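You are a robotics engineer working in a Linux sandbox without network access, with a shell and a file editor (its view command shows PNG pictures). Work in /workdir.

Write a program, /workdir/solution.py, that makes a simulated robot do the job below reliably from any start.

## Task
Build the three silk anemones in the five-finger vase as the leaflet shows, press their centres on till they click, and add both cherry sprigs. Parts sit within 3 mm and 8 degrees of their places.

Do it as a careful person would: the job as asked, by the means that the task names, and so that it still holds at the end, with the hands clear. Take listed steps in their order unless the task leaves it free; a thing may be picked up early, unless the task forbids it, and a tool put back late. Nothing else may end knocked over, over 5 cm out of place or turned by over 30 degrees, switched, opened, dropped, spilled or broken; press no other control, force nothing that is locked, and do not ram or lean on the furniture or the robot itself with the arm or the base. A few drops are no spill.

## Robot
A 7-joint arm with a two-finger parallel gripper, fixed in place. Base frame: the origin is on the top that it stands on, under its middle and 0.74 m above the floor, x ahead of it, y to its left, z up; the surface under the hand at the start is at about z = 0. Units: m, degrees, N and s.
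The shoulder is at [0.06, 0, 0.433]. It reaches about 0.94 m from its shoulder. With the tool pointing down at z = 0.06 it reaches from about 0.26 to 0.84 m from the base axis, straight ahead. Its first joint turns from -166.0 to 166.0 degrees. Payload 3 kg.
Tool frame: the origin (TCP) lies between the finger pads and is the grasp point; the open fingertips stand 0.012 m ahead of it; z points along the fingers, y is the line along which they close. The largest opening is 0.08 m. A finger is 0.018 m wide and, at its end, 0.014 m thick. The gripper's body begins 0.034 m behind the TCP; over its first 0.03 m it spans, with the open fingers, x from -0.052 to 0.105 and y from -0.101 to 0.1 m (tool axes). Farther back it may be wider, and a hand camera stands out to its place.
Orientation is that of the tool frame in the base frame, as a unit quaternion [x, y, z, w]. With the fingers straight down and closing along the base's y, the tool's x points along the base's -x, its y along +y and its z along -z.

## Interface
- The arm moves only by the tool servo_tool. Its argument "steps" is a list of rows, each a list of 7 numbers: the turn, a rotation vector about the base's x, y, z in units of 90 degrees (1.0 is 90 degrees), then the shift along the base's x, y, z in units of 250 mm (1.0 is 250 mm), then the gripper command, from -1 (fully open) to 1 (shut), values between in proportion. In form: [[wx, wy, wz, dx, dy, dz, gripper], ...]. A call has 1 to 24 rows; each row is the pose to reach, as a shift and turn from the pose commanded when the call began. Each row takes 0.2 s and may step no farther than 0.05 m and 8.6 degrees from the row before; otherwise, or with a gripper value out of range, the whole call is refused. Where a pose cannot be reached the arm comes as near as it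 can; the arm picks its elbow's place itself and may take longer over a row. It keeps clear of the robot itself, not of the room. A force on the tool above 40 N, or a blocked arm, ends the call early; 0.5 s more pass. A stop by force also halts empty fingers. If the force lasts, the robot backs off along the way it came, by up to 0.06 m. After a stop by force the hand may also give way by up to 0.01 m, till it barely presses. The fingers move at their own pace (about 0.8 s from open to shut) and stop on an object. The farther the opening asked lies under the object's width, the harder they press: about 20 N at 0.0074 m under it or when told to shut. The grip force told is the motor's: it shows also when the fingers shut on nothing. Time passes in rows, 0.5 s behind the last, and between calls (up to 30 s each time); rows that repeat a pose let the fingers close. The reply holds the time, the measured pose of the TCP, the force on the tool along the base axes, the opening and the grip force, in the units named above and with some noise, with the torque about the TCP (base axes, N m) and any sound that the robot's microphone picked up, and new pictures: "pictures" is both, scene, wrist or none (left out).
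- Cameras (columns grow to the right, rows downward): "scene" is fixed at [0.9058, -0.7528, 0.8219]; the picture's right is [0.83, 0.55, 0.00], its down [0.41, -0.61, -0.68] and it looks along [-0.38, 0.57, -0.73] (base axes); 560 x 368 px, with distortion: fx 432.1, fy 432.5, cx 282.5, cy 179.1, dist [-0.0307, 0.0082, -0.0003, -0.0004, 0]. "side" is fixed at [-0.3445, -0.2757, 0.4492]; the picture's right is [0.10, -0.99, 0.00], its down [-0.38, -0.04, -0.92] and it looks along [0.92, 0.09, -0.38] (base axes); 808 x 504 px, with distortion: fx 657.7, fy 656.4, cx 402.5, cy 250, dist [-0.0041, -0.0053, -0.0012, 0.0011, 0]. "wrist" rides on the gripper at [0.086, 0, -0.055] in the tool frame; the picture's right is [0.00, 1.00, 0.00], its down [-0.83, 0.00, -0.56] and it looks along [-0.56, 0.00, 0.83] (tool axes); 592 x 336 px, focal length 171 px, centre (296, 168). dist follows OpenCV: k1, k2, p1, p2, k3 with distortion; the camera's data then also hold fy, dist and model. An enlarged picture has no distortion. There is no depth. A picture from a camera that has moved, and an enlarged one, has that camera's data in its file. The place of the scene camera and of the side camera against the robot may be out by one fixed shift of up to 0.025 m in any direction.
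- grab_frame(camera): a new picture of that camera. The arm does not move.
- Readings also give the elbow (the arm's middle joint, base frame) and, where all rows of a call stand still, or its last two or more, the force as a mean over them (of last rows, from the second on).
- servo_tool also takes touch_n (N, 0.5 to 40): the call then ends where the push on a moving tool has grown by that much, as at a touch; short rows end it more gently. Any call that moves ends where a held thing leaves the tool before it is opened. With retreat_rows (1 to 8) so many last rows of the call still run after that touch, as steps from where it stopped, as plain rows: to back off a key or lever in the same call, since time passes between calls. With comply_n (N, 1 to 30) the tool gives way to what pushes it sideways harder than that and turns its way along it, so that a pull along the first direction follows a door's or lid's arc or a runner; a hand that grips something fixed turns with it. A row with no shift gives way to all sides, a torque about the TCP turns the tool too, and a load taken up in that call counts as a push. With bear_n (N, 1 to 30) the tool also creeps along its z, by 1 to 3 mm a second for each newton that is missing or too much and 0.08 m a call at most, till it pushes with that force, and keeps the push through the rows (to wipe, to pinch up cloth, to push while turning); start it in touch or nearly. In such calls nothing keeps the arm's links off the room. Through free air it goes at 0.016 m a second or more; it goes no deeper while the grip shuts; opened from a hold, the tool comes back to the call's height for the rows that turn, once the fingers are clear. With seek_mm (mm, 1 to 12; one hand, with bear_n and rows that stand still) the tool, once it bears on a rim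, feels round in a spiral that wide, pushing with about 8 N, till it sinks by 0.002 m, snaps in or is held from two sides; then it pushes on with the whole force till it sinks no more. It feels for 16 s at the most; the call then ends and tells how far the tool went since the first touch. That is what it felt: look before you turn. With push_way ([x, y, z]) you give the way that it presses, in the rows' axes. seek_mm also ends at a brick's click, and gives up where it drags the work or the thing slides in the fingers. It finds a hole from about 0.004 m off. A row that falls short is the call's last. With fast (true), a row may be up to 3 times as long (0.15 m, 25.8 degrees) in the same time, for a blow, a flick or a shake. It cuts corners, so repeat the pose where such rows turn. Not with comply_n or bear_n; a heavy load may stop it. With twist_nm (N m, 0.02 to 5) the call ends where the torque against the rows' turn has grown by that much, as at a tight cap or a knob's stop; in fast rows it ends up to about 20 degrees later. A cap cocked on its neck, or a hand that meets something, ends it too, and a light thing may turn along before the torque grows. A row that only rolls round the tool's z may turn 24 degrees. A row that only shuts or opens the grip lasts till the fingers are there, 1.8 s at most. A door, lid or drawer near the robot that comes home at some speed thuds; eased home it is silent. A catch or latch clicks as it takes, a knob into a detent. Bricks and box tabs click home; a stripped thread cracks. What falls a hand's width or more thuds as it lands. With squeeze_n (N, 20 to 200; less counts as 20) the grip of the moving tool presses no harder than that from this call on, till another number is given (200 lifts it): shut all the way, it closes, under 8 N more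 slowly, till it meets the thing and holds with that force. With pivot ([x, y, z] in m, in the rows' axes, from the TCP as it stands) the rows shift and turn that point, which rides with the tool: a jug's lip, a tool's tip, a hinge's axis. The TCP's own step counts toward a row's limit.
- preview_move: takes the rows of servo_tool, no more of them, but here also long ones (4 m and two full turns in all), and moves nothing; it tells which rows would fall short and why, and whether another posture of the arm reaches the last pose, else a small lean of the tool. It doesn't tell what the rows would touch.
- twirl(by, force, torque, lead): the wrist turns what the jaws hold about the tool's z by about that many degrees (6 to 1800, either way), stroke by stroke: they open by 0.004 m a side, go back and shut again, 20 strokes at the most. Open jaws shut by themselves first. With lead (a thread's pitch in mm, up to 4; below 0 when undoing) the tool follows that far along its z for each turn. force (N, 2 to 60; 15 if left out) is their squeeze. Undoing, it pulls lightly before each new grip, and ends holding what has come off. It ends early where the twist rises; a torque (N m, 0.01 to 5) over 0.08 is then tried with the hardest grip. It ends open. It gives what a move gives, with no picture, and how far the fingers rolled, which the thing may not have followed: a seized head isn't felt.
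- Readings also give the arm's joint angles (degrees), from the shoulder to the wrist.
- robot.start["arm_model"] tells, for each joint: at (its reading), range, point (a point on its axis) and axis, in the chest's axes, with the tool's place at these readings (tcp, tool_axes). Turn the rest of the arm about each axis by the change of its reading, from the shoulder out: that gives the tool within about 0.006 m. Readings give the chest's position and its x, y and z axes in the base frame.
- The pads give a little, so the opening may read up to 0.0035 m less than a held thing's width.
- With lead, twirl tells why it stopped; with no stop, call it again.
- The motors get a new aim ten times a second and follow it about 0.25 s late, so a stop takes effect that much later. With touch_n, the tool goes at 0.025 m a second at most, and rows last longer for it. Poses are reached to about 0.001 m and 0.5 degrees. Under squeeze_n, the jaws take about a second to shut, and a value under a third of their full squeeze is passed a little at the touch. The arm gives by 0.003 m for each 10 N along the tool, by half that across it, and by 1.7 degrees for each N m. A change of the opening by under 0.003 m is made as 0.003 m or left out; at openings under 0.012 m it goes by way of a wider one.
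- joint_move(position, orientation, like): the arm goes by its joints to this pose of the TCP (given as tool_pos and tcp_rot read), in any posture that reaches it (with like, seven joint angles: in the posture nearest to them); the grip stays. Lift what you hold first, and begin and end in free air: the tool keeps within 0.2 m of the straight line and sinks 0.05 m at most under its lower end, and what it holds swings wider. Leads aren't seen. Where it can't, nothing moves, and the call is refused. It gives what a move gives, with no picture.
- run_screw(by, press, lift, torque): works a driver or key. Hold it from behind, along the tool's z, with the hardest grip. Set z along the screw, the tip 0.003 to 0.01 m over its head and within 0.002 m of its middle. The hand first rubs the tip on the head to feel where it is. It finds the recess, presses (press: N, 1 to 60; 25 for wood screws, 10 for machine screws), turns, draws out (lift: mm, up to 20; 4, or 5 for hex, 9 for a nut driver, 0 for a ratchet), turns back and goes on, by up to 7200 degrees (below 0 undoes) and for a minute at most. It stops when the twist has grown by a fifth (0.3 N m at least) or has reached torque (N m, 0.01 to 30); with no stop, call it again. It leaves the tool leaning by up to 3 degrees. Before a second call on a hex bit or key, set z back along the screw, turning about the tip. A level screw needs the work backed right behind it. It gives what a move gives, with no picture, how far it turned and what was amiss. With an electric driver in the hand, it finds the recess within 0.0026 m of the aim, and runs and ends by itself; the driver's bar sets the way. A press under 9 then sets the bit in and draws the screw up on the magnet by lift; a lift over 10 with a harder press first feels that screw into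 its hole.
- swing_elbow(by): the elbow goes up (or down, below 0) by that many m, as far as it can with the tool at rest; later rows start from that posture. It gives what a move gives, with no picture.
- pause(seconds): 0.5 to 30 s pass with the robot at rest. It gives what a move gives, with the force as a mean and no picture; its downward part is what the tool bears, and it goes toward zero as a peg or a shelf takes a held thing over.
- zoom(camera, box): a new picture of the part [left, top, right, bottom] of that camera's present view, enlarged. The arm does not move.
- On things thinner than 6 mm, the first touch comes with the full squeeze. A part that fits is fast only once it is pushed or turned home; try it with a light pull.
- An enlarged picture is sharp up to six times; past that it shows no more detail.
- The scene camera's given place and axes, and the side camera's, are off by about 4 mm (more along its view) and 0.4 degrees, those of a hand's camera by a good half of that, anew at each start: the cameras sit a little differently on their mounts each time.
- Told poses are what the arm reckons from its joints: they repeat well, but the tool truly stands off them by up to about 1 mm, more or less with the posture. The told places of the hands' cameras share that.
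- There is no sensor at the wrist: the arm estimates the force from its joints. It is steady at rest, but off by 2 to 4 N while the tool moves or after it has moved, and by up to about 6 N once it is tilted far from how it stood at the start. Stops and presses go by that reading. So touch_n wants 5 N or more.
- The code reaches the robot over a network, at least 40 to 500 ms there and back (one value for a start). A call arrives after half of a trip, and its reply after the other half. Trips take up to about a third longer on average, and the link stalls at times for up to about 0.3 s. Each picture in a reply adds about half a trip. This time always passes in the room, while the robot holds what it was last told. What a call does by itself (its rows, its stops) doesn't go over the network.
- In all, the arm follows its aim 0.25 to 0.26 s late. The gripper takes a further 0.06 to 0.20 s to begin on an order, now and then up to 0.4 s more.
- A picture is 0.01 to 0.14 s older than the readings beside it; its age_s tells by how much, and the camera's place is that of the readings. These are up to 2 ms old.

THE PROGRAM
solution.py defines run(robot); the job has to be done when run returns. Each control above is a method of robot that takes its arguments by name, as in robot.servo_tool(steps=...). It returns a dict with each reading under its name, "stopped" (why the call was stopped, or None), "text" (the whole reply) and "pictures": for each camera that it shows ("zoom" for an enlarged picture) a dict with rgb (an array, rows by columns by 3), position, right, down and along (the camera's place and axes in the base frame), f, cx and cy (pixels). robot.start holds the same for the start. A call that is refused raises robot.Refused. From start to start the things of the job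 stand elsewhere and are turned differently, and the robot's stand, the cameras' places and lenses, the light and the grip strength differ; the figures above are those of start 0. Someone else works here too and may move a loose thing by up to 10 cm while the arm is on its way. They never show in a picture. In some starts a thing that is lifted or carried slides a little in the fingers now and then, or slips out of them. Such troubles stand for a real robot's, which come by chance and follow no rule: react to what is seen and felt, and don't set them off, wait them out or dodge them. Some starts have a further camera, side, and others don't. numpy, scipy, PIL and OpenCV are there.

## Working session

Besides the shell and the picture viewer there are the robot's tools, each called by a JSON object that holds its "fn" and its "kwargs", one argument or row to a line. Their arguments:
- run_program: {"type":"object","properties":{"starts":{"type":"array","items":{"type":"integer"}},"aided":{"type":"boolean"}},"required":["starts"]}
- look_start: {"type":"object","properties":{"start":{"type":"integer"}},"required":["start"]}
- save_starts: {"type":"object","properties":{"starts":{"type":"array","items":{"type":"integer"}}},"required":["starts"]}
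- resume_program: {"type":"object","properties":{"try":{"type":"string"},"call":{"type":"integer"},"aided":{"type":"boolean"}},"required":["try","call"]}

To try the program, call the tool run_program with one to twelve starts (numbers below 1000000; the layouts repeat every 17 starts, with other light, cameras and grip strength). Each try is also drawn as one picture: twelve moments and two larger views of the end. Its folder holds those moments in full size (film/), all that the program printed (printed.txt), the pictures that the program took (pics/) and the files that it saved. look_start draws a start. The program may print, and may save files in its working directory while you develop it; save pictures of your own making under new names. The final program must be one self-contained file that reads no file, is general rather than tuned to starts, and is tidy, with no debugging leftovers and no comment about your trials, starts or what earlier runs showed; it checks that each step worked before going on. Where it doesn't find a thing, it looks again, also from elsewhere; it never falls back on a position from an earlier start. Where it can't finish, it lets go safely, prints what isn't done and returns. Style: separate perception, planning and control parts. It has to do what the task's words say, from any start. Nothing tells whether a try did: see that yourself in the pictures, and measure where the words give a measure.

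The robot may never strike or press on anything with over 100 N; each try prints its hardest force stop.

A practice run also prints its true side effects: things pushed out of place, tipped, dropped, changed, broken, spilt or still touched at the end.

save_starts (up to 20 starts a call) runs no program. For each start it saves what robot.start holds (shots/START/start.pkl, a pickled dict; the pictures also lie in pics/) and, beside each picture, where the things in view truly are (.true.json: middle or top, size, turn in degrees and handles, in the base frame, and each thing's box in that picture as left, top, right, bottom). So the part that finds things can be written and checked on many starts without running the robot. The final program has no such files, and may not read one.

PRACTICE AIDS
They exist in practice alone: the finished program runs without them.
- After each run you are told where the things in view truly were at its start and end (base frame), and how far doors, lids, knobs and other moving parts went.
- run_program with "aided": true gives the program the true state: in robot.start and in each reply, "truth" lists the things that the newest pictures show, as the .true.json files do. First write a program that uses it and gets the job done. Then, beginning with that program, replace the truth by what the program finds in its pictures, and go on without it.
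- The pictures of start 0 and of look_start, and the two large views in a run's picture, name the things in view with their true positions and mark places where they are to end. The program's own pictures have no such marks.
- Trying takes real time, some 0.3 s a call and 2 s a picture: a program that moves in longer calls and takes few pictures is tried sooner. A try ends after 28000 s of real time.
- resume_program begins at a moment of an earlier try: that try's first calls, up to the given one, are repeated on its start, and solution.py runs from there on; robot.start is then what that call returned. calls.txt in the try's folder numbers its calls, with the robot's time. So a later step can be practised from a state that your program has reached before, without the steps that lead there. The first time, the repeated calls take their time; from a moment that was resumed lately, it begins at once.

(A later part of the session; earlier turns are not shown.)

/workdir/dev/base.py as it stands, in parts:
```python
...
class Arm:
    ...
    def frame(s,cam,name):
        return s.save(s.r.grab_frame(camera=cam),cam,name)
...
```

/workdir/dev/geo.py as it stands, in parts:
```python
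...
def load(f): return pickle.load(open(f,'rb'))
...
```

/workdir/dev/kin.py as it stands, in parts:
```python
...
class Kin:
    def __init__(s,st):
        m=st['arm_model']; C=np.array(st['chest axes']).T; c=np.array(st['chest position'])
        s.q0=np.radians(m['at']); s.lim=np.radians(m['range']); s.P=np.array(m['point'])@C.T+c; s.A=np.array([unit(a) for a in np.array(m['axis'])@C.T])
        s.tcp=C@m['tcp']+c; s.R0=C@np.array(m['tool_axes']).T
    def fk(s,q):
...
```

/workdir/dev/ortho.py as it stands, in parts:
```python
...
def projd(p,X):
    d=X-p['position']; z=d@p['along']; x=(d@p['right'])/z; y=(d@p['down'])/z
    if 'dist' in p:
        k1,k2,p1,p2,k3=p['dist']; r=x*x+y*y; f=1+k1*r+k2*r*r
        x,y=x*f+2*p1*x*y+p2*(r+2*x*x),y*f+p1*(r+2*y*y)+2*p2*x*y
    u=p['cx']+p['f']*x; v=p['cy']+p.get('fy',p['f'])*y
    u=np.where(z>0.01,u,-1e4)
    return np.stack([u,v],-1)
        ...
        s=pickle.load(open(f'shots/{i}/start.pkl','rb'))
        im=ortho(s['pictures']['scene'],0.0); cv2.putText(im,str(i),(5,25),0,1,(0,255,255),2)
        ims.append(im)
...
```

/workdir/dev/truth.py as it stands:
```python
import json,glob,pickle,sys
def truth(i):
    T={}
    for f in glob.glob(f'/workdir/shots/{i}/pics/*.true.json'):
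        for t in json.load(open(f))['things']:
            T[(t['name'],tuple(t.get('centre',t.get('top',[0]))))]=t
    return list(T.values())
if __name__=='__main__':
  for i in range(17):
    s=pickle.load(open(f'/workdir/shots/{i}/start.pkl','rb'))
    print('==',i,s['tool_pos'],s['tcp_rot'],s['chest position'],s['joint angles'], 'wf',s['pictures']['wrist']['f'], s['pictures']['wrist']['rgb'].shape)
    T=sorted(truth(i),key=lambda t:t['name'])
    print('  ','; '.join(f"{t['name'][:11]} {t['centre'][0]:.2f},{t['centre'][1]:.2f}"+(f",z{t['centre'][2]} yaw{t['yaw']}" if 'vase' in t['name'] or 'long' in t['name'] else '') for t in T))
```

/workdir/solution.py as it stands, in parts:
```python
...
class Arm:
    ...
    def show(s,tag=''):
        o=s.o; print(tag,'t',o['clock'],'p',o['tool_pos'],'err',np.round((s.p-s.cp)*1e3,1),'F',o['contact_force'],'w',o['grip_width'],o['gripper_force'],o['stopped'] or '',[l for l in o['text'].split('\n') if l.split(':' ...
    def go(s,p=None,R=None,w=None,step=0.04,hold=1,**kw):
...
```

View /workdir/dev/m.png

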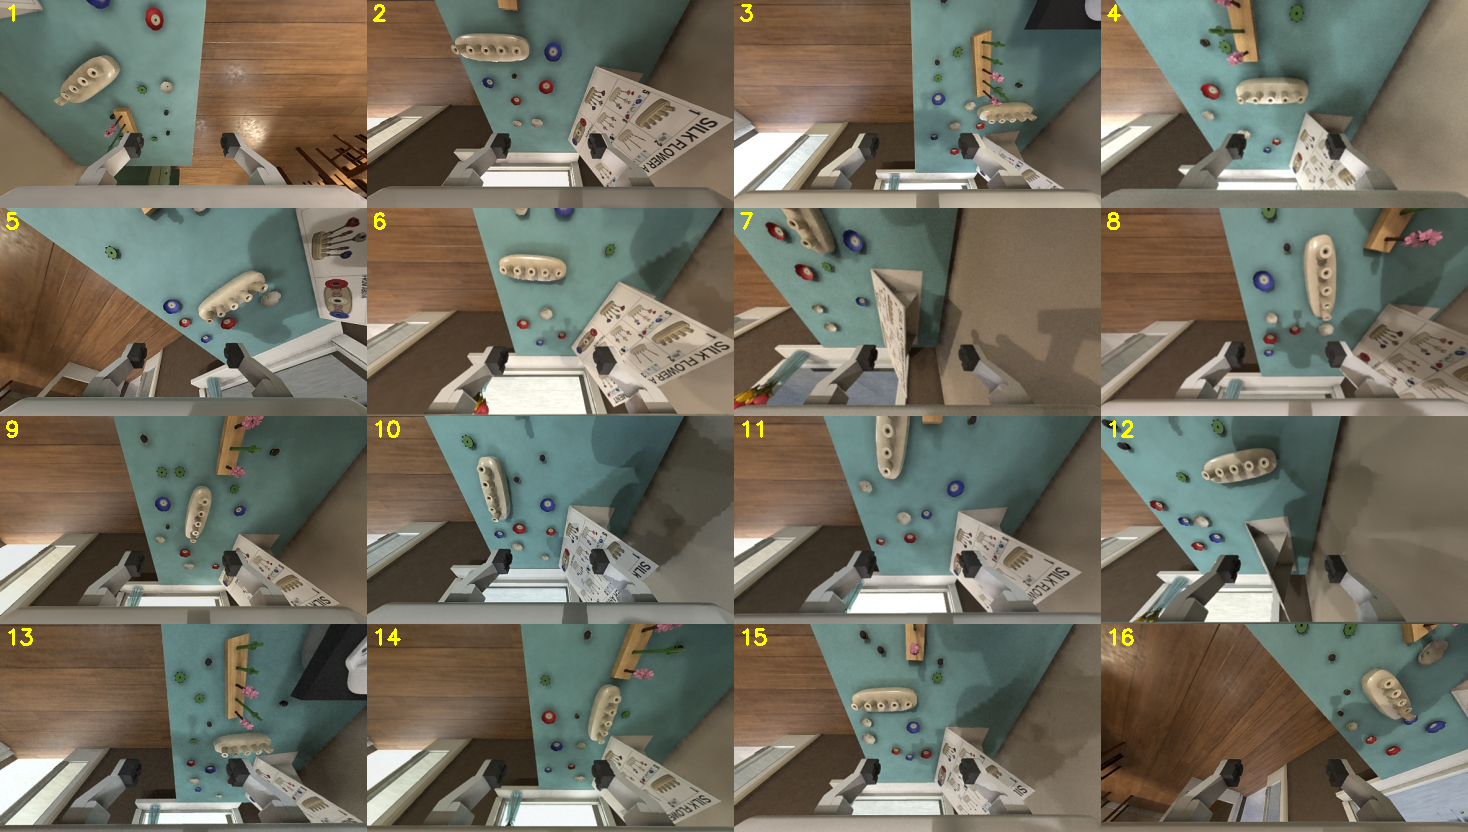

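```bash
cd /workdir; mkdir -p dev/src; cat > dev/src/10_geometry.py <<'E'

# ======================================================================================
# Geometry
# ======================================================================================

UP = np.array([0.0, 0.0, 1.0])


def unit(v):
    v = np.asarray(v, float)
    return v / np.maximum(np.linalg.norm(v, axis=-1, keepdims=True), 1e-12)


def turn(rotvec):
    return Rotation.from_rotvec(rotvec).as_matrix()


def rotvec_of(matrix):
    return Rotation.from_matrix(matrix).as_rotvec()


def angle_between(a, b):
    """Angle in degrees."""
    return np.degrees(np.arccos(np.clip(np.sum(unit(a) * unit(b), -1), -1.0, 1.0)))


def heading(yaw):
    return np.stack([np.cos(yaw), np.sin(yaw), np.zeros_like(yaw)], -1)


def frame_about(axis):
    """Rotation that takes the base's z to this axis by the shortest way."""
    side = np.cross(UP, axis)
    if np.linalg.norm(side) < 1e-9:
        return np.eye(3) if axis[2] > 0 else np.diag([1.0, -1.0, -1.0])
    return turn(unit(side) * np.radians(angle_between(UP, axis)))


def circle(centre, axis, radius, count=48):
    t = np.arange(count) * 2 * np.pi / count
    return centre + radius * heading(t) @ frame_about(unit(axis)).T


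def segment(a, b, spacing):
    count = max(2, int(np.ceil(np.linalg.norm(np.subtract(b, a)) / spacing)) + 1)
    return np.linspace(a, b, count)


def sheet(corner, edge_a, edge_b, spacing):
    zero = np.zeros(3)
    a, b = segment(zero, edge_a, spacing), segment(zero, edge_b, spacing)
    return (corner + a[:, None] + b[None]).reshape(-1, 3)


def tool_rotation(yaw, pitch=0.0, axis=UP):
    """Tool pointing against the axis, its camera facing along yaw; a pitch (degrees) above 0
    swings the fingers the way the camera faces."""
    yaw, pitch = np.broadcast_arrays(np.asarray(yaw, float), np.radians(pitch))
    spin = turn(yaw.reshape(-1, 1) * UP)
    lean = turn(pitch.reshape(-1, 1) * np.array([0.0, -1.0, 0.0]))
    result = frame_about(axis) @ spin @ np.diag([-1.0, 1.0, -1.0]) @ lean
    return result.reshape(yaw.shape + (3, 3))


@dataclass
class Pose:
    """Place and turn of the tool in the base frame."""
    p: np.ndarray
    R: np.ndarray

    def to_base(self, points):
        return self.p + np.asarray(points) @ self.R.T

    def to_tool(self, points):
        return (np.asarray(points) - self.p) @ self.R

    def shifted(self, shift):
        return Pose(self.p + shift, self.R)


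@dataclass
class Spot:
    """A round part: the middle of its foot and the direction from there to its top."""
    foot: np.ndarray
    axis: np.ndarray

    def at(self, height):
        return self.foot + np.multiply.outer(height, self.axis)

    def in_tool(self, pose):
        return Spot(pose.to_tool(self.foot), self.axis @ pose.R)

    def in_base(self, pose):
        return Spot(pose.to_base(self.foot), pose.R @ self.axis)
E
cat > dev/src/00_head.py <<'E'
"""Builds three silk anemones and two cherry sprigs in a five-finger vase."""
from dataclasses import dataclass, field

import cv2
import numpy as np
from scipy import ndimage
from scipy.optimize import least_squares
from scipy.spatial.transform import Rotation
E
cd dev; python3 - <<'E'
from ortho import *
ims=[]
for i in range(17):
    s=pickle.load(open(f'../shots/{i}/start.pkl','rb')); T=truth(i)
    out=[]
    xs=np.arange(-0.5,1.3,0.005); ys=np.arange(1.0,-0.8,-0.005); X=np.stack([*np.meshgrid(xs,ys),np.zeros((len(ys),len(xs)))],-1)
    im=np.zeros(X.shape,np.uint8)
    for k,(c,p) in enumerate(s['pictures'].items()):
        L=np.log(cv2.GaussianBlur(p['rgb'].astype(np.float32),(0,0),1)+4)
        a=L[...,1]-L[...,0]; b=L[...,2]-L[...,1]
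        m=(a>0.1)&(b>-0.35)&(b<0.2)&(a+b>0.03)
        uv=projd(p,X).astype(np.float32)
        im[...,k]=cv2.remap(m.astype(np.uint8)*255,uv[...,0],uv[...,1],0)
        out.append(f"{c} a {np.percentile(a[m],[5,50,95]).round(2)} b {np.percentile(b[m],[5,50,95]).round(2)}")
    print(i,' | '.join(out[:2]))
    cv2.putText(im,str(i),(5,20),0,0.7,(0,255,255),2); ims.append(cv2.resize(im,(270,270),interpolation=cv2.INTER_AREA))
ims.append(ims[0]*0)
cv2.imwrite('m.png',np.vstack([np.hstack(ims[r*6:r*6+6]) for r in range(3)]))
E
```

```text
0 scene a [0.13 0.15 0.19] b [-0.11 -0.08 -0.05] | wrist a [0.15 0.18 0.21] b [-0.1  -0.09 -0.04]
1 scene a [0.14 0.15 0.16] b [-0.12 -0.1  -0.09] | wrist a [0.18 0.21 0.23] b [-0.12 -0.07 -0.06]
2 scene a [0.15 0.17 0.19] b [-0.09 -0.07 -0.06] | wrist a [0.17 0.2  0.22] b [-0.12 -0.07 -0.06]
3 scene a [0.17 0.26 0.29] b [-0.07 -0.02  0.03] | wrist a [0.18 0.23 0.28] b [-0.09 -0.05  0.  ]
4 scene a [0.18 0.25 0.27] b [-0.1  -0.05 -0.03] | wrist a [0.2  0.25 0.27] b [-0.09 -0.05 -0.02]
5 scene a [0.19 0.23 0.25] b [-0.09 -0.04 -0.02] | wrist a [0.18 0.22 0.24] b [-0.07 -0.03 -0.02]
6 scene a [0.19 0.23 0.25] b [-0.09 -0.05 -0.02] | wrist a [0.18 0.21 0.23] b [-0.11 -0.07 -0.05]
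7 scene a [0.18 0.22 0.24] b [-0.13 -0.09 -0.07] | wrist a [0.16 0.19 0.22] b [-0.12 -0.08 -0.06]
8 scene a [0.19 0.22 0.24] b [-0.11 -0.05 -0.03] | wrist a [0.16 0.2  0.22] b [-0.11 -0.05 -0.04]
9 scene a [0.17 0.2  0.21] b [-0.09 -0.07 -0.05] | wrist a [0.19 0.22 0.24] b [-0.12 -0.08 -0.06]
10 scene a [0.22 0.29 0.31] b [-0.04  0.01  0.04] | wrist a [0.26 0.29 0.31] b [-0.06 -0.01  0.02]
11 scene a [0.19 0.27 0.28] b [-0.05 -0.    0.01] | wrist a [0.2  0.25 0.27] b [-0.08 -0.03 -0.02]
12 scene a [0.21 0.26 0.28] b [-0.07 -0.02 -0.  ] | wrist a [0.2  0.25 0.27] b [-0.09 -0.03 -0.01]
13 scene a [0.2  0.28 0.29] b [-0.08 -0.04 -0.03] | wrist a [0.2  0.28 0.3 ] b [-0.09 -0.03 -0.01]
14 scene a [0.21 0.25 0.28] b [-0.09 -0.06 -0.04] | wrist a [0.23 0.27 0.29] b [-0.12 -0.08 -0.06]
15 scene a [0.19 0.25 0.27] b [-0.12 -0.07 -0.04] | wrist a [0.19 0.23 0.25] b [-0.12 -0.05 -0.03]
16 scene a [0.17 0.22 0.25] b [-0.09 -0.04 -0.01] | wrist a [0.19 0.22 0.25] b [-0.09 -0.07 -0.03]
```

View /workdir/dev/m.png

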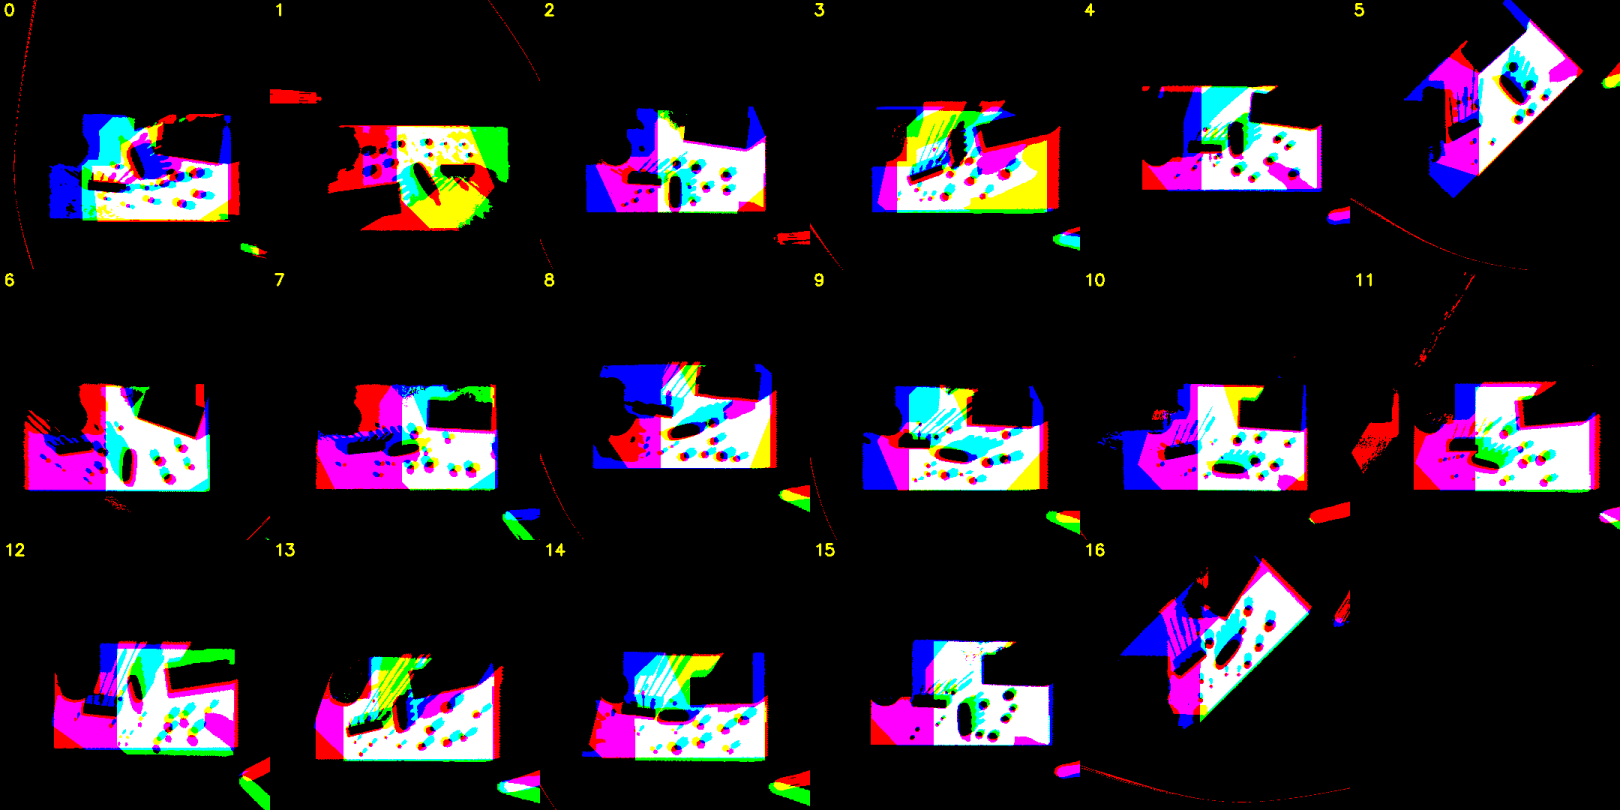

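```bash
cd /workdir; cat > dev/src/30_kinematics.py <<'E'

# ======================================================================================
# Planning: the arm's kinematics and its shape
# ======================================================================================

def spins(axis, angles):
    """Rotations about one axis by many angles."""
    k = np.cross(np.eye(3), axis)
    angles = np.asarray(angles)[..., None, None]
    return np.eye(3) + np.sin(angles) * k + (1 - np.cos(angles)) * (k @ k)


def apply(rotations, vectors):
    return (rotations @ np.asarray(vectors)[..., None])[..., 0]


def swing(axis, start, end):
    """Angle about the axis that turns start towards end."""
    start, end = (v - np.multiply.outer(v @ axis, axis) for v in (start, end))
    return np.arctan2(np.cross(start, end) @ axis, np.sum(start * end, -1))


def swings_to_dot(axis, vector, other, value):
    """Both angles about the axis after which vector . other is the value; NaN if none."""
    fixed = (vector @ axis) * (other @ axis)
    size = np.linalg.norm(np.cross(vector, axis), axis=-1) * np.linalg.norm(np.cross(other, axis), axis=-1)
    ratio = (value - fixed) / np.maximum(size, 1e-12)
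    spread = np.where(np.abs(ratio) <= 1, np.arccos(np.clip(ratio, -1, 1)), np.nan)
    middle = swing(axis, vector, other)
    return middle + spread, middle - spread


class Kinematics:
    """Forward and inverse kinematics from the arm's own description; angles in radians."""

    SQUARE = np.radians([0.0, 0.0, 0.0, 90.0, 0.0, 90.0, 0.0])   # upper arm up, forearm level
    ROLLS = np.radians(np.arange(-204.0, 119.0, 4.0))
    # Spheres round the links in the square posture: link, middle from the shoulder, radius.
    SPHERES = np.array([
        (0, 0.0, 0.0, -0.27, 0.075), (0, -0.07, 0.0, -0.29, 0.085), (0, 0.0, 0.0, -0.21, 0.066),
        (0, 0.0, 0.0, -0.15, 0.063), (1, 0.0, -0.02, -0.08, 0.064), (1, 0.0, -0.03, 0.0, 0.063),
        (1, 0.0, -0.075, 0.0, 0.06), (2, 0.0, 0.03, 0.0, 0.063), (2, 0.0, 0.075, 0.0, 0.06),
        (2, 0.0, 0.02, 0.08, 0.064), (2, 0.0, 0.0, 0.16, 0.062),
        (3, 0.0, 0.0, 0.23, 0.065), (3, 0.083, 0.06, 0.316, 0.062), (4, 0.083, -0.06, 0.316, 0.062),
        (4, 0.17, 0.0, 0.398, 0.065), (5, 0.24, 0.0, 0.398, 0.06), (5, 0.3, 0.05, 0.398, 0.05),
        (5, 0.35, 0.08, 0.398, 0.04), (5, 0.4, 0.085, 0.398, 0.04), (5, 0.4665, 0.078, 0.398, 0.056),
        (5, 0.4665, 0.035, 0.398, 0.056), (6, 0.4665, -0.005, 0.398, 0.056),
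        (6, 0.51, -0.005, 0.398, 0.056), (6, 0.5545, 0.0, 0.435, 0.05), (6, 0.5545, 0.0, 0.385, 0.05)])
    TRUNK, FOREARM = slice(0, 11), slice(16, None)

    def __init__(self, start):
        model = start["arm_model"]
        chest = Pose(np.array(start["chest position"]), np.array(start["chest axes"]).T)
        self.limits = np.radians(model["range"])
        self.rest = np.radians(model["at"])
        self.points = chest.to_base(model["point"])
        self.axes = unit(np.array(model["axis"]) @ chest.R.T)
        self.tool = Pose(chest.to_base(model["tcp"]), chest.R @ np.array(model["tool_axes"]).T)
        R, t = self.links(self.SQUARE)
        self.tool = Pose(R[7] @ self.tool.p + t[7], R[7] @ self.tool.R)
        self.points, self.axes = apply(R[:7], self.points) + t[:7], apply(R[:7], self.axes)
        self.rest = self.SQUARE
        self.shoulder, self.elbow, self.wrist = self.points[[1, 3, 5]]

    def links(self, q):
        """Turn and shift of the base and of each link."""
        q = np.asarray(q)
        R, t = [np.broadcast_to(np.eye(3), q.shape[:-1] + (3, 3))], [np.zeros(q.shape[:-1] + (3,))]
        for i in range(7):
            step = spins(self.axes[i], q[..., i] - self.rest[i])
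            t.append(t[-1] + apply(R[-1], self.points[i] - step @ self.points[i]))
            R.append(R[-1] @ step)
        return np.stack(R, -3), np.stack(t, -2)

    def forward(self, q):
        R, t = self.links(q)
        return Pose(R[..., 7, :, :] @ self.tool.p + t[..., 7, :], R[..., 7, :, :] @ self.tool.R)

    def spheres(self, q):
        R, t = self.links(q)
        link = self.SPHERES[:, 0].astype(int)
        return apply(R[..., link, :, :], self.shoulder + self.SPHERES[:, 1:4]) + t[..., link, :]

    def inverse(self, pose, margin=np.radians(1.5), rolls=ROLLS):
        """The postures that reach the pose, one row each, sampled over the last joint."""
        a, shoulder, wrist = self.axes, self.shoulder, self.wrist
        whole = pose.R @ self.tool.R.T
        undo = spins(a[6], -rolls)
        R = whole @ undo
        centre = pose.p + (self.points[6] + undo @ (wrist - self.points[6]) - self.tool.p) @ whole.T
        upper, fore = shoulder - self.elbow, wrist - self.elbow
        span = np.sum((centre - shoulder) ** 2, -1)
        bends = swings_to_dot(a[3], fore, upper, (upper @ upper + fore @ fore - span) / 2)
        seen = apply(np.swapaxes(R, -1, -2), shoulder - centre)
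        found = []
        for q4 in bends:
            R4 = spins(a[3], q4)
            held = self.elbow + np.swapaxes(R4, -1, -2) @ upper - wrist
            for q6 in swings_to_dot(a[5], seen, a[4], held @ a[4]):
                R6 = spins(a[5], q6)
                q5 = swing(a[4], apply(R6, seen), held)
                R123 = R @ np.swapaxes(R4 @ spins(a[4], q5) @ R6, -1, -2)
                arm = R123 @ a[2]
                for q2 in swings_to_dot(a[1], a[2], a[0], arm @ a[0]):
                    R2 = spins(a[1], q2)
                    q1 = swing(a[0], R2 @ a[2], arm)
                    rest = np.swapaxes(spins(a[0], q1) @ R2, -1, -2) @ R123
                    q3 = swing(a[2], a[1], rest @ a[1])
                    found.append(np.stack([q1, q2, q3, q4, q5, q6, rolls], -1))
        q = np.concatenate(found) + self.SQUARE
        middle = self.limits.mean(1)
        q = (q - middle + np.pi) % (2 * np.pi) - np.pi + middle
        return q[np.all((q > self.limits[:, 0] + margin) & (q < self.limits[:, 1] - margin), 1)]

    def strain(self, q):
        """Low for an upright, untwisted posture that is far from the joints' ends."""
        room = np.minimum(q - self.limits[:, 0], self.limits[:, 1] - q)
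        tight = np.maximum(0, 1 - room / np.radians(10)) ** 2
        stretched = np.maximum(0, 1 - (q[..., 3] - np.radians(27)) / np.radians(25)) ** 2
        lean = np.sin(q[..., 1]) * np.sin(q[..., 2])
        return 0.25 * q[..., 2] ** 2 + 6 * lean ** 2 + 0.25 * q[..., 4] ** 2 + tight.sum(-1) + stretched


def hand_boxes(opening):
    """The hand as boxes in the tool frame: low corner and high corner. The first two are the pads."""
    y = opening / 2
    fingers = [((-0.009, y, -0.009), (0.009, y + 0.015, 0.012)),
               ((-0.0105, y, -0.02), (0.0105, y + 0.023, -0.005)),
               ((-0.0105, y, -0.036), (0.0105, y + 0.027, -0.018))]
    boxes = []
    for low, high in fingers:
        boxes += [(low, high), ((low[0], -high[1], low[2]), (high[0], -low[1], high[2]))]
    return np.array(boxes + [
        ((-0.021, -0.102, -0.125), (0.021, 0.104, -0.034)), ((-0.031, -0.05, -0.11), (0.031, 0.05, -0.06)),
        ((-0.053, -0.03, -0.082), (-0.02, 0.03, -0.044)), ((0.074, -0.014, -0.085), (0.107, 0.014, -0.046)),
        ((0.02, -0.007, -0.102), (0.08, 0.007, -0.068)), ((-0.044, -0.044, -0.17), (0.044, 0.044, -0.106)),
        ((0.0, -0.086, -0.152), (0.075, 0.0, -0.106))])


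CORNERS = np.array([(i, j, k) for i in (0, 1) for j in (0, 1) for k in (0, 1)])


def box_gaps(boxes, points):
    """Distance from each point (last axis but one) to the nearest of the boxes."""
    best = np.full(points.shape[:-1], np.inf, np.float32)
    points = points.astype(np.float32)
    for low, high in boxes.astype(np.float32):
        out = np.maximum(np.maximum(low - points, points - high), 0)
        np.minimum(best, np.einsum("...i,...i->...", out, out), out=best)
    return np.sqrt(best)


def balls(points, radius):
    points = np.reshape(points, (-1, 3))
    return np.column_stack([points, np.broadcast_to(radius, len(points))])


def robot_stand():
    """The plate that carries the arm and the round foot under it, as spheres."""
    corner = np.array([-0.235, -0.118, 0.086])
    plate = sheet(corner, [0.378, 0, 0], [0, 0.325, 0], 0.014)
    rim = np.any((plate[:, :2] < plate[:, :2].min(0) + 1e-6) | (plate[:, :2] > plate[:, :2].max(0) - 1e-6), 1)
    top = sheet(corner - [0, 0, 0.012] + [0.02, 0.02, 0], [0.338, 0, 0], [0, 0.285, 0], 0.03)
    foot = circle(np.array([0.0, 0.0, 0.035]), UP, 0.105, 36)
    mast = segment([-0.19, 0.17, 0.1], [-0.19, 0.17, 0.9], 0.04)
    return np.vstack([balls(plate[rim], 0.016), balls(top, 0.03), balls(foot, 0.03), balls(mast, 0.04)])


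class Space:
    """Obstacles (spheres, walls and the table top) and the gaps that the robot keeps from them."""

    ARM_MARGIN = 0.012       # extra room for the links, as the arm picks its elbow's place itself
    TABLE_CREDIT = 0.004     # the table's height is known better than the places of things

    def __init__(self, kinematics, spheres, walls=()):
        self.kin, self.spheres, self.walls = kinematics, spheres, list(walls)

    def _near(self, points, reach):
        points = points.reshape(-1, 3)
        centres = self.spheres[:, :3]
        inside = np.all((centres > points.min(0) - reach) & (centres < points.max(0) + reach), 1)
        return self.spheres[inside]

    def hand_gap(self, poses, opening, load=None, low_pads=False):
        """Least gap of the hand (and of the load's box) for each of many poses."""
        boxes = hand_boxes(opening) if load is None else np.vstack([hand_boxes(opening), [load]])
        corners = boxes[:, CORNERS, np.arange(3)]
        corners = poses.p[:, None, None] + np.einsum("nij,bcj->nbci", poses.R, corners)
        gap = corners[:, 2 if low_pads else 0:, :, 2].min((1, 2)) + self.TABLE_CREDIT
        for point, normal in self.walls:
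            gap = np.minimum(gap, ((corners - point) @ normal).min((1, 2)))
        for at in range(0, len(gap), 32):
            some = slice(at, at + 32)
            near = self._near(corners[some], 0.06)
            if len(near):
                local = (near[:, :3] - poses.p[some, None]) @ poses.R[some]
                gap[some] = np.minimum(gap[some], (box_gaps(boxes, local) - near[:, 3]).min(1))
        return np.minimum(gap, 0.05)

    def arm_gap(self, q, opening=0.08):
        """Least gap of the links from the room, and of the hand and forearm from the trunk."""
        kin = self.kin
        centres, radii = kin.spheres(q), kin.SPHERES[:, 4]
        trunk, moving = centres[:, kin.TRUNK], centres[:, kin.TRUNK.stop:]
        sizes = radii[kin.TRUNK.stop:] + self.ARM_MARGIN
        gap = (moving[..., 2] - sizes).min(1)
        for point, normal in self.walls:
            gap = np.minimum(gap, ((moving - point) @ normal - sizes).min(1))
        near = self._near(moving, 0.13)
        if len(near):
            square = (moving ** 2).sum(-1)[..., None] + (near[:, :3] ** 2).sum(-1) - 2 * moving @ near[:, :3].T
            gap = np.minimum(gap, ((np.sqrt(np.maximum(square, 0)) - near[:, 3]).min(2) - sizes).min(1))
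        apart = np.linalg.norm(centres[:, kin.FOREARM, None] - trunk[:, None], axis=-1)
        gap = np.minimum(gap, (apart - radii[kin.FOREARM, None] - radii[kin.TRUNK]).min((1, 2)) - 0.005)
        tool = kin.forward(q)
        own = box_gaps(hand_boxes(opening), (trunk - tool.p[:, None]) @ tool.R) - radii[kin.TRUNK]
        return np.minimum(np.minimum(gap, own.min(1) - 0.008), 0.05)

    def gap(self, q, opening, load=None):
        return np.minimum(self.arm_gap(q, opening), self.hand_gap(self.kin.forward(q), opening, load))

    def sight_gap(self, eyes, target):
        """How far the line from each eye to the target passes from the obstacles."""
        near = self._near(np.vstack([eyes, target]), 0.04)
        if not len(near):
            return np.full(len(eyes), 0.05)
        way = eyes - target
        rel = near[:, :3] - target
        share = np.clip(rel @ way.T / np.sum(way * way, 1), 0, 1)
        return (np.linalg.norm(rel[:, None] - share[..., None] * way, axis=-1) - near[:, 3:]).min(0)

    def posture(self, poses, opening, near, need=0.003):
        """The best posture at the first pose from which the arm can follow the others: (cost, q)."""
        kin = self.kin
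        q = kin.inverse(poses[0])
        if not len(q):
            return None
        cost = kin.strain(q) + 0.03 * np.sum((q - near) ** 2, 1)
        best = np.argsort(cost)[:24]
        q, cost = q[best], cost[best]
        gap = self.arm_gap(q, opening)
        for pose in poses[1:]:
            later = kin.inverse(pose)
            if not len(later):
                return None
            apart = np.abs(q[:, None] - later)
            apart[..., [0, 2]] *= np.clip(np.abs(q[:, None, 1:2]) * 2, 0.3, 1)
            follow = later[apart.max(2).argmin(1)]
            gap = np.minimum(gap, self.arm_gap(follow, opening))
            cost = cost + 0.5 * kin.strain(follow) + np.where(apart.max(2).min(1) > 0.45, np.inf, 0)
        cost = np.where(gap >= need, cost + np.maximum(0, 1 - gap / 0.025) ** 2, np.inf)
        return (cost.min(), q[cost.argmin()]) if np.isfinite(cost.min()) else None


class PathPlanner:
    """Short ways through joint space, over lifted postures where the straight one is blocked."""

    MARGIN = 0.022

    def __init__(self, space, opening, load=None):
        self.space, self.kin, self.opening, self.load = space, space.kin, opening, load

    def _steps(self, a, b):
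        lever = np.array([0.7, 0.7, 0.4, 0.5, 0.3, 0.35, 0.12])
        return np.linspace(a, b, int(np.abs(b - a) @ lever / 0.015) + 3)

    def _free(self, a, b, gap_a, gap_b):
        """Near an end that stands closer to things than the margin, that much gap will do."""
        q = self._steps(a, b)
        tool = self.kin.forward(q)
        ends = [np.linalg.norm(tool.p - tool.p[i], axis=1)
                + 0.1 * np.linalg.norm(tool.R - tool.R[i], axis=(1, 2)) for i in (0, -1)]
        need = np.minimum(self.MARGIN, np.minimum(gap_a + 0.12 * ends[0], gap_b + 0.12 * ends[1]) - 0.002)
        for some in (slice(2, None, 5), slice(None)):
            if len(q[some]) and np.any(self.space.gap(q[some], self.opening, self.load) < need[some]):
                return False
        return True

    def _lifted(self, q):
        pose = self.kin.forward(q)
        out = unit((pose.p - self.kin.shoulder) * [1, 1, 0])
        reach = (pose.p - self.kin.shoulder) @ out
        upright = frame_about(-pose.R[:, 2]).T @ pose.R
        found = []
        for height in (0.05, 0.1, 0.16, 0.23, 0.32):
            ease = out * np.clip(np.clip(reach, 0.38, 0.65) - reach, -height, height)
            for option in (pose.shifted(UP * height), pose.shifted(-pose.R[:, 2] * height),
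                           pose.shifted(UP * height + ease), Pose(pose.p + UP * height + ease, upright)):
                options = self.kin.inverse(option, np.radians(2.5))
                if len(options) and option.p[2] < 0.56:
                    found.append(options[(np.sum((options - q) ** 2, 1) + 0.3 * self.kin.strain(options)).argmin()])
        return found

    def _scattered(self, start, goal, count):
        random = np.random.default_rng(count)
        q = start + random.random((count, 1)) * (goal - start)
        q += random.normal(0, 1, (count, 7)) * [0.3, 0.35, 0.2, 0.4, 0.25, 0.4, 0.6]
        return list(np.clip(q, self.kin.limits[:, 0] + 0.05, self.kin.limits[:, 1] - 0.05))

    def _search(self, nodes):
        gaps = self.space.gap(nodes, self.opening, self.load)
        keep = (gaps > 0.012) | (np.arange(len(nodes)) < 2)
        nodes, gaps = nodes[keep], gaps[keep]
        places = self.kin.forward(nodes).p
        length = (np.linalg.norm((nodes[:, None] - nodes) * [1, 1, 0.6, 0.8, 0.5, 0.6, 0.3], axis=-1)
                  + 4 * np.linalg.norm(places[:, None] - places, axis=-1) + 0.25)
        checked = set()
        for _ in range(160):
            cost, before = dijkstra(length, indices=0, return_predecessors=True)
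            if not np.isfinite(cost[1]):
                return None
            way = [1]
            while way[0] != 0:
                way.insert(0, before[way[0]])
            for i, j in zip(way, way[1:]):
                if (i, j) not in checked and not self._free(nodes[i], nodes[j], gaps[i], gaps[j]):
                    length[i, j] = length[j, i] = 0
                    break
                checked.add((i, j))
            else:
                return list(nodes[way])
        return None

    def _hops(self, a, b):
        """Split a straight joint move till the tool stays near its straight line."""
        p = self.kin.forward(np.linspace(a, b, 9)).p
        bulge = np.linalg.norm(p - np.linspace(p[0], p[-1], 9), axis=1).max()
        if bulge < 0.09 and p[:, 2].min() > min(p[0, 2], p[-1, 2]) - 0.025 and np.abs(b - a).max() < 2.4:
            return [b]
        return self._hops(a, (a + b) / 2) + self._hops((a + b) / 2, b)

    def plan(self, start, goal):
        """The postures to pass through, the goal last; None if there is no way."""
        gaps = self.space.gap(np.array([start, goal]), self.opening, self.load)
        way = [start, goal] if self._free(start, goal, *gaps) else None
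        if way is None:
            nodes = [start, goal] + self._lifted(start) + self._lifted(goal)
            way = self._search(np.array(nodes)) or self._search(np.array(nodes + self._scattered(start, goal, 60)))
        return way and [q for a, b in zip(way, way[1:]) for q in self._hops(a, b)]
E
sed -i 's/^from scipy.spatial.transform import Rotation/from scipy.sparse.csgraph import dijkstra\nfrom scipy.spatial.transform import Rotation/' dev/src/00_head.py
cat > dev/build.sh <<'E'
#!/bin/bash
# build.sh [extra files appended]  -> solution.py ; dev/sol.py is the same without extras
cd /workdir; cat dev/src/[0-9]*.py > dev/sol.py; cat dev/sol.py "$@" > solution.py; python3 -c "import ast;ast.parse(open('/workdir/solution.py').read())"
E
chmod +x dev/build.sh; dev/build.sh; cd dev; python3 - <<'E'
from sol import *
import pickle,time
st=pickle.load(open('../shots/2/start.pkl','rb')); k=Kinematics(st)
print(k.points.round(4),k.axes.round(3),k.tool)
q=np.radians([-6.1, -50.9, -60.0, 173.7, -56.0, 54.4, -12.8]); P=k.forward(q)
t=time.time(); Q=k.inverse(P,0); print(time.time()-t,len(Q)); F=k.forward(Q); print(np.abs(F.p-P.p).max(),np.abs(F.R-P.R).max())
sp=Space(k,robot_stand())
for q in ([-6.1, -50.9, -60.0, 173.7, -56.0, 54.4, -12.8],[-4.5, -50.1, -63.1, 173.7, -58.7, 53.2, -11.6],[-122.2, -12.9, 78.3, 173.7, 56.0, 15.6, -189.0],[-66.5, -16.4, 8.8, 168.7, 5.9, 27.6, -153.1]):
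    print(sp.arm_gap(np.radians([q]),0.03))
for z in (0.015,0.11,0.16,0.22):
    print('z',z)
    for r in (0.125,0.15,0.175,0.2,0.225,0.25,0.275,0.3,0.35):
        ok=[]
        for t in range(-45,31,5):
            az=-1.2; P=Pose(k.shoulder*[1,1,0]+heading(np.array(az))*r+UP*z,tool_rotation(az+np.pi,-t))
            b=sp.posture([P],0.04,k.SQUARE)
            if b: ok.append(t)
        print('  ',r,(ok[0],ok[-1]) if ok else None,end='')
    print()
E
```

```text
[[ 6.010e-02 -1.000e-04  4.331e-01]
 [ 6.010e-02 -1.000e-04  4.331e-01]
 [ 6.010e-02 -2.000e-04  7.491e-01]
 [ 1.425e-01 -1.000e-04  7.491e-01]
 [ 5.265e-01 -2.000e-04  8.317e-01]
 [ 5.265e-01 -2.000e-04  8.317e-01]
 [ 6.146e-01 -2.000e-04  7.247e-01]] [[ 0.  0.  1.]
 [ 0.  1.  0.]
 [-0. -0.  1.]
 [ 0.  1.  0.]
 [ 1. -0.  0.]
 [ 0.  1.  0.]
 [ 0.  0. -1.]] Pose(p=array([ 6.14600348e-01, -1.75237537e-04,  6.24671565e-01]), R=array([[-1.00000305e+00,  1.87677413e-04,  4.45245990e-05],
       [ 1.87682081e-04,  1.00000264e+00,  1.01097189e-04],
       [-4.45057790e-05,  1.03175772e-04, -1.00000040e+00]]))
0.0027303695678710938 12
6.701662991676072e-05 2.7662625858886547e-06
[0.00107455]
[-0.00691906]
[0.02148193]
[0.05]
z 0.015
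   0.125 (-45, -5)   0.15 (-45, 5)   0.175 (-45, 10)   0.2 (-45, 15)   0.225 (-45, 15)   0.25 (-45, 20)   0.275 (-45, 20)   0.3 (-45, 25)   0.35 (-45, 25)
z 0.11
   0.125 (-45, -20)   0.15 (-45, 5)   0.175 (-45, 10)   0.2 (-45, 15)   0.225 (-45, 20)   0.25 (-45, 25)   0.275 (-45, 30)   0.3 (-45, 30)   0.35 (-45, 30)
z 0.16
   0.125 (-45, -5)   0.15 (-45, 0)   0.175 (-45, 5)   0.2 (-45, 10)   0.225 (-45, 10)   0.25 (-45, 15)   0.275 (-45, 20)   0.3 (-45, 30)   0.35 (-45, 30)
z 0.22
   0.125 (-45, -45)   0.15 (-45, -40)   0.175 (-45, 5)   0.2 (-45, 15)   0.225 (-45, 20)   0.25 (-45, 25)   0.275 (-45, 30)   0.3 (-45, 30)   0.35 (-45, 30)
```

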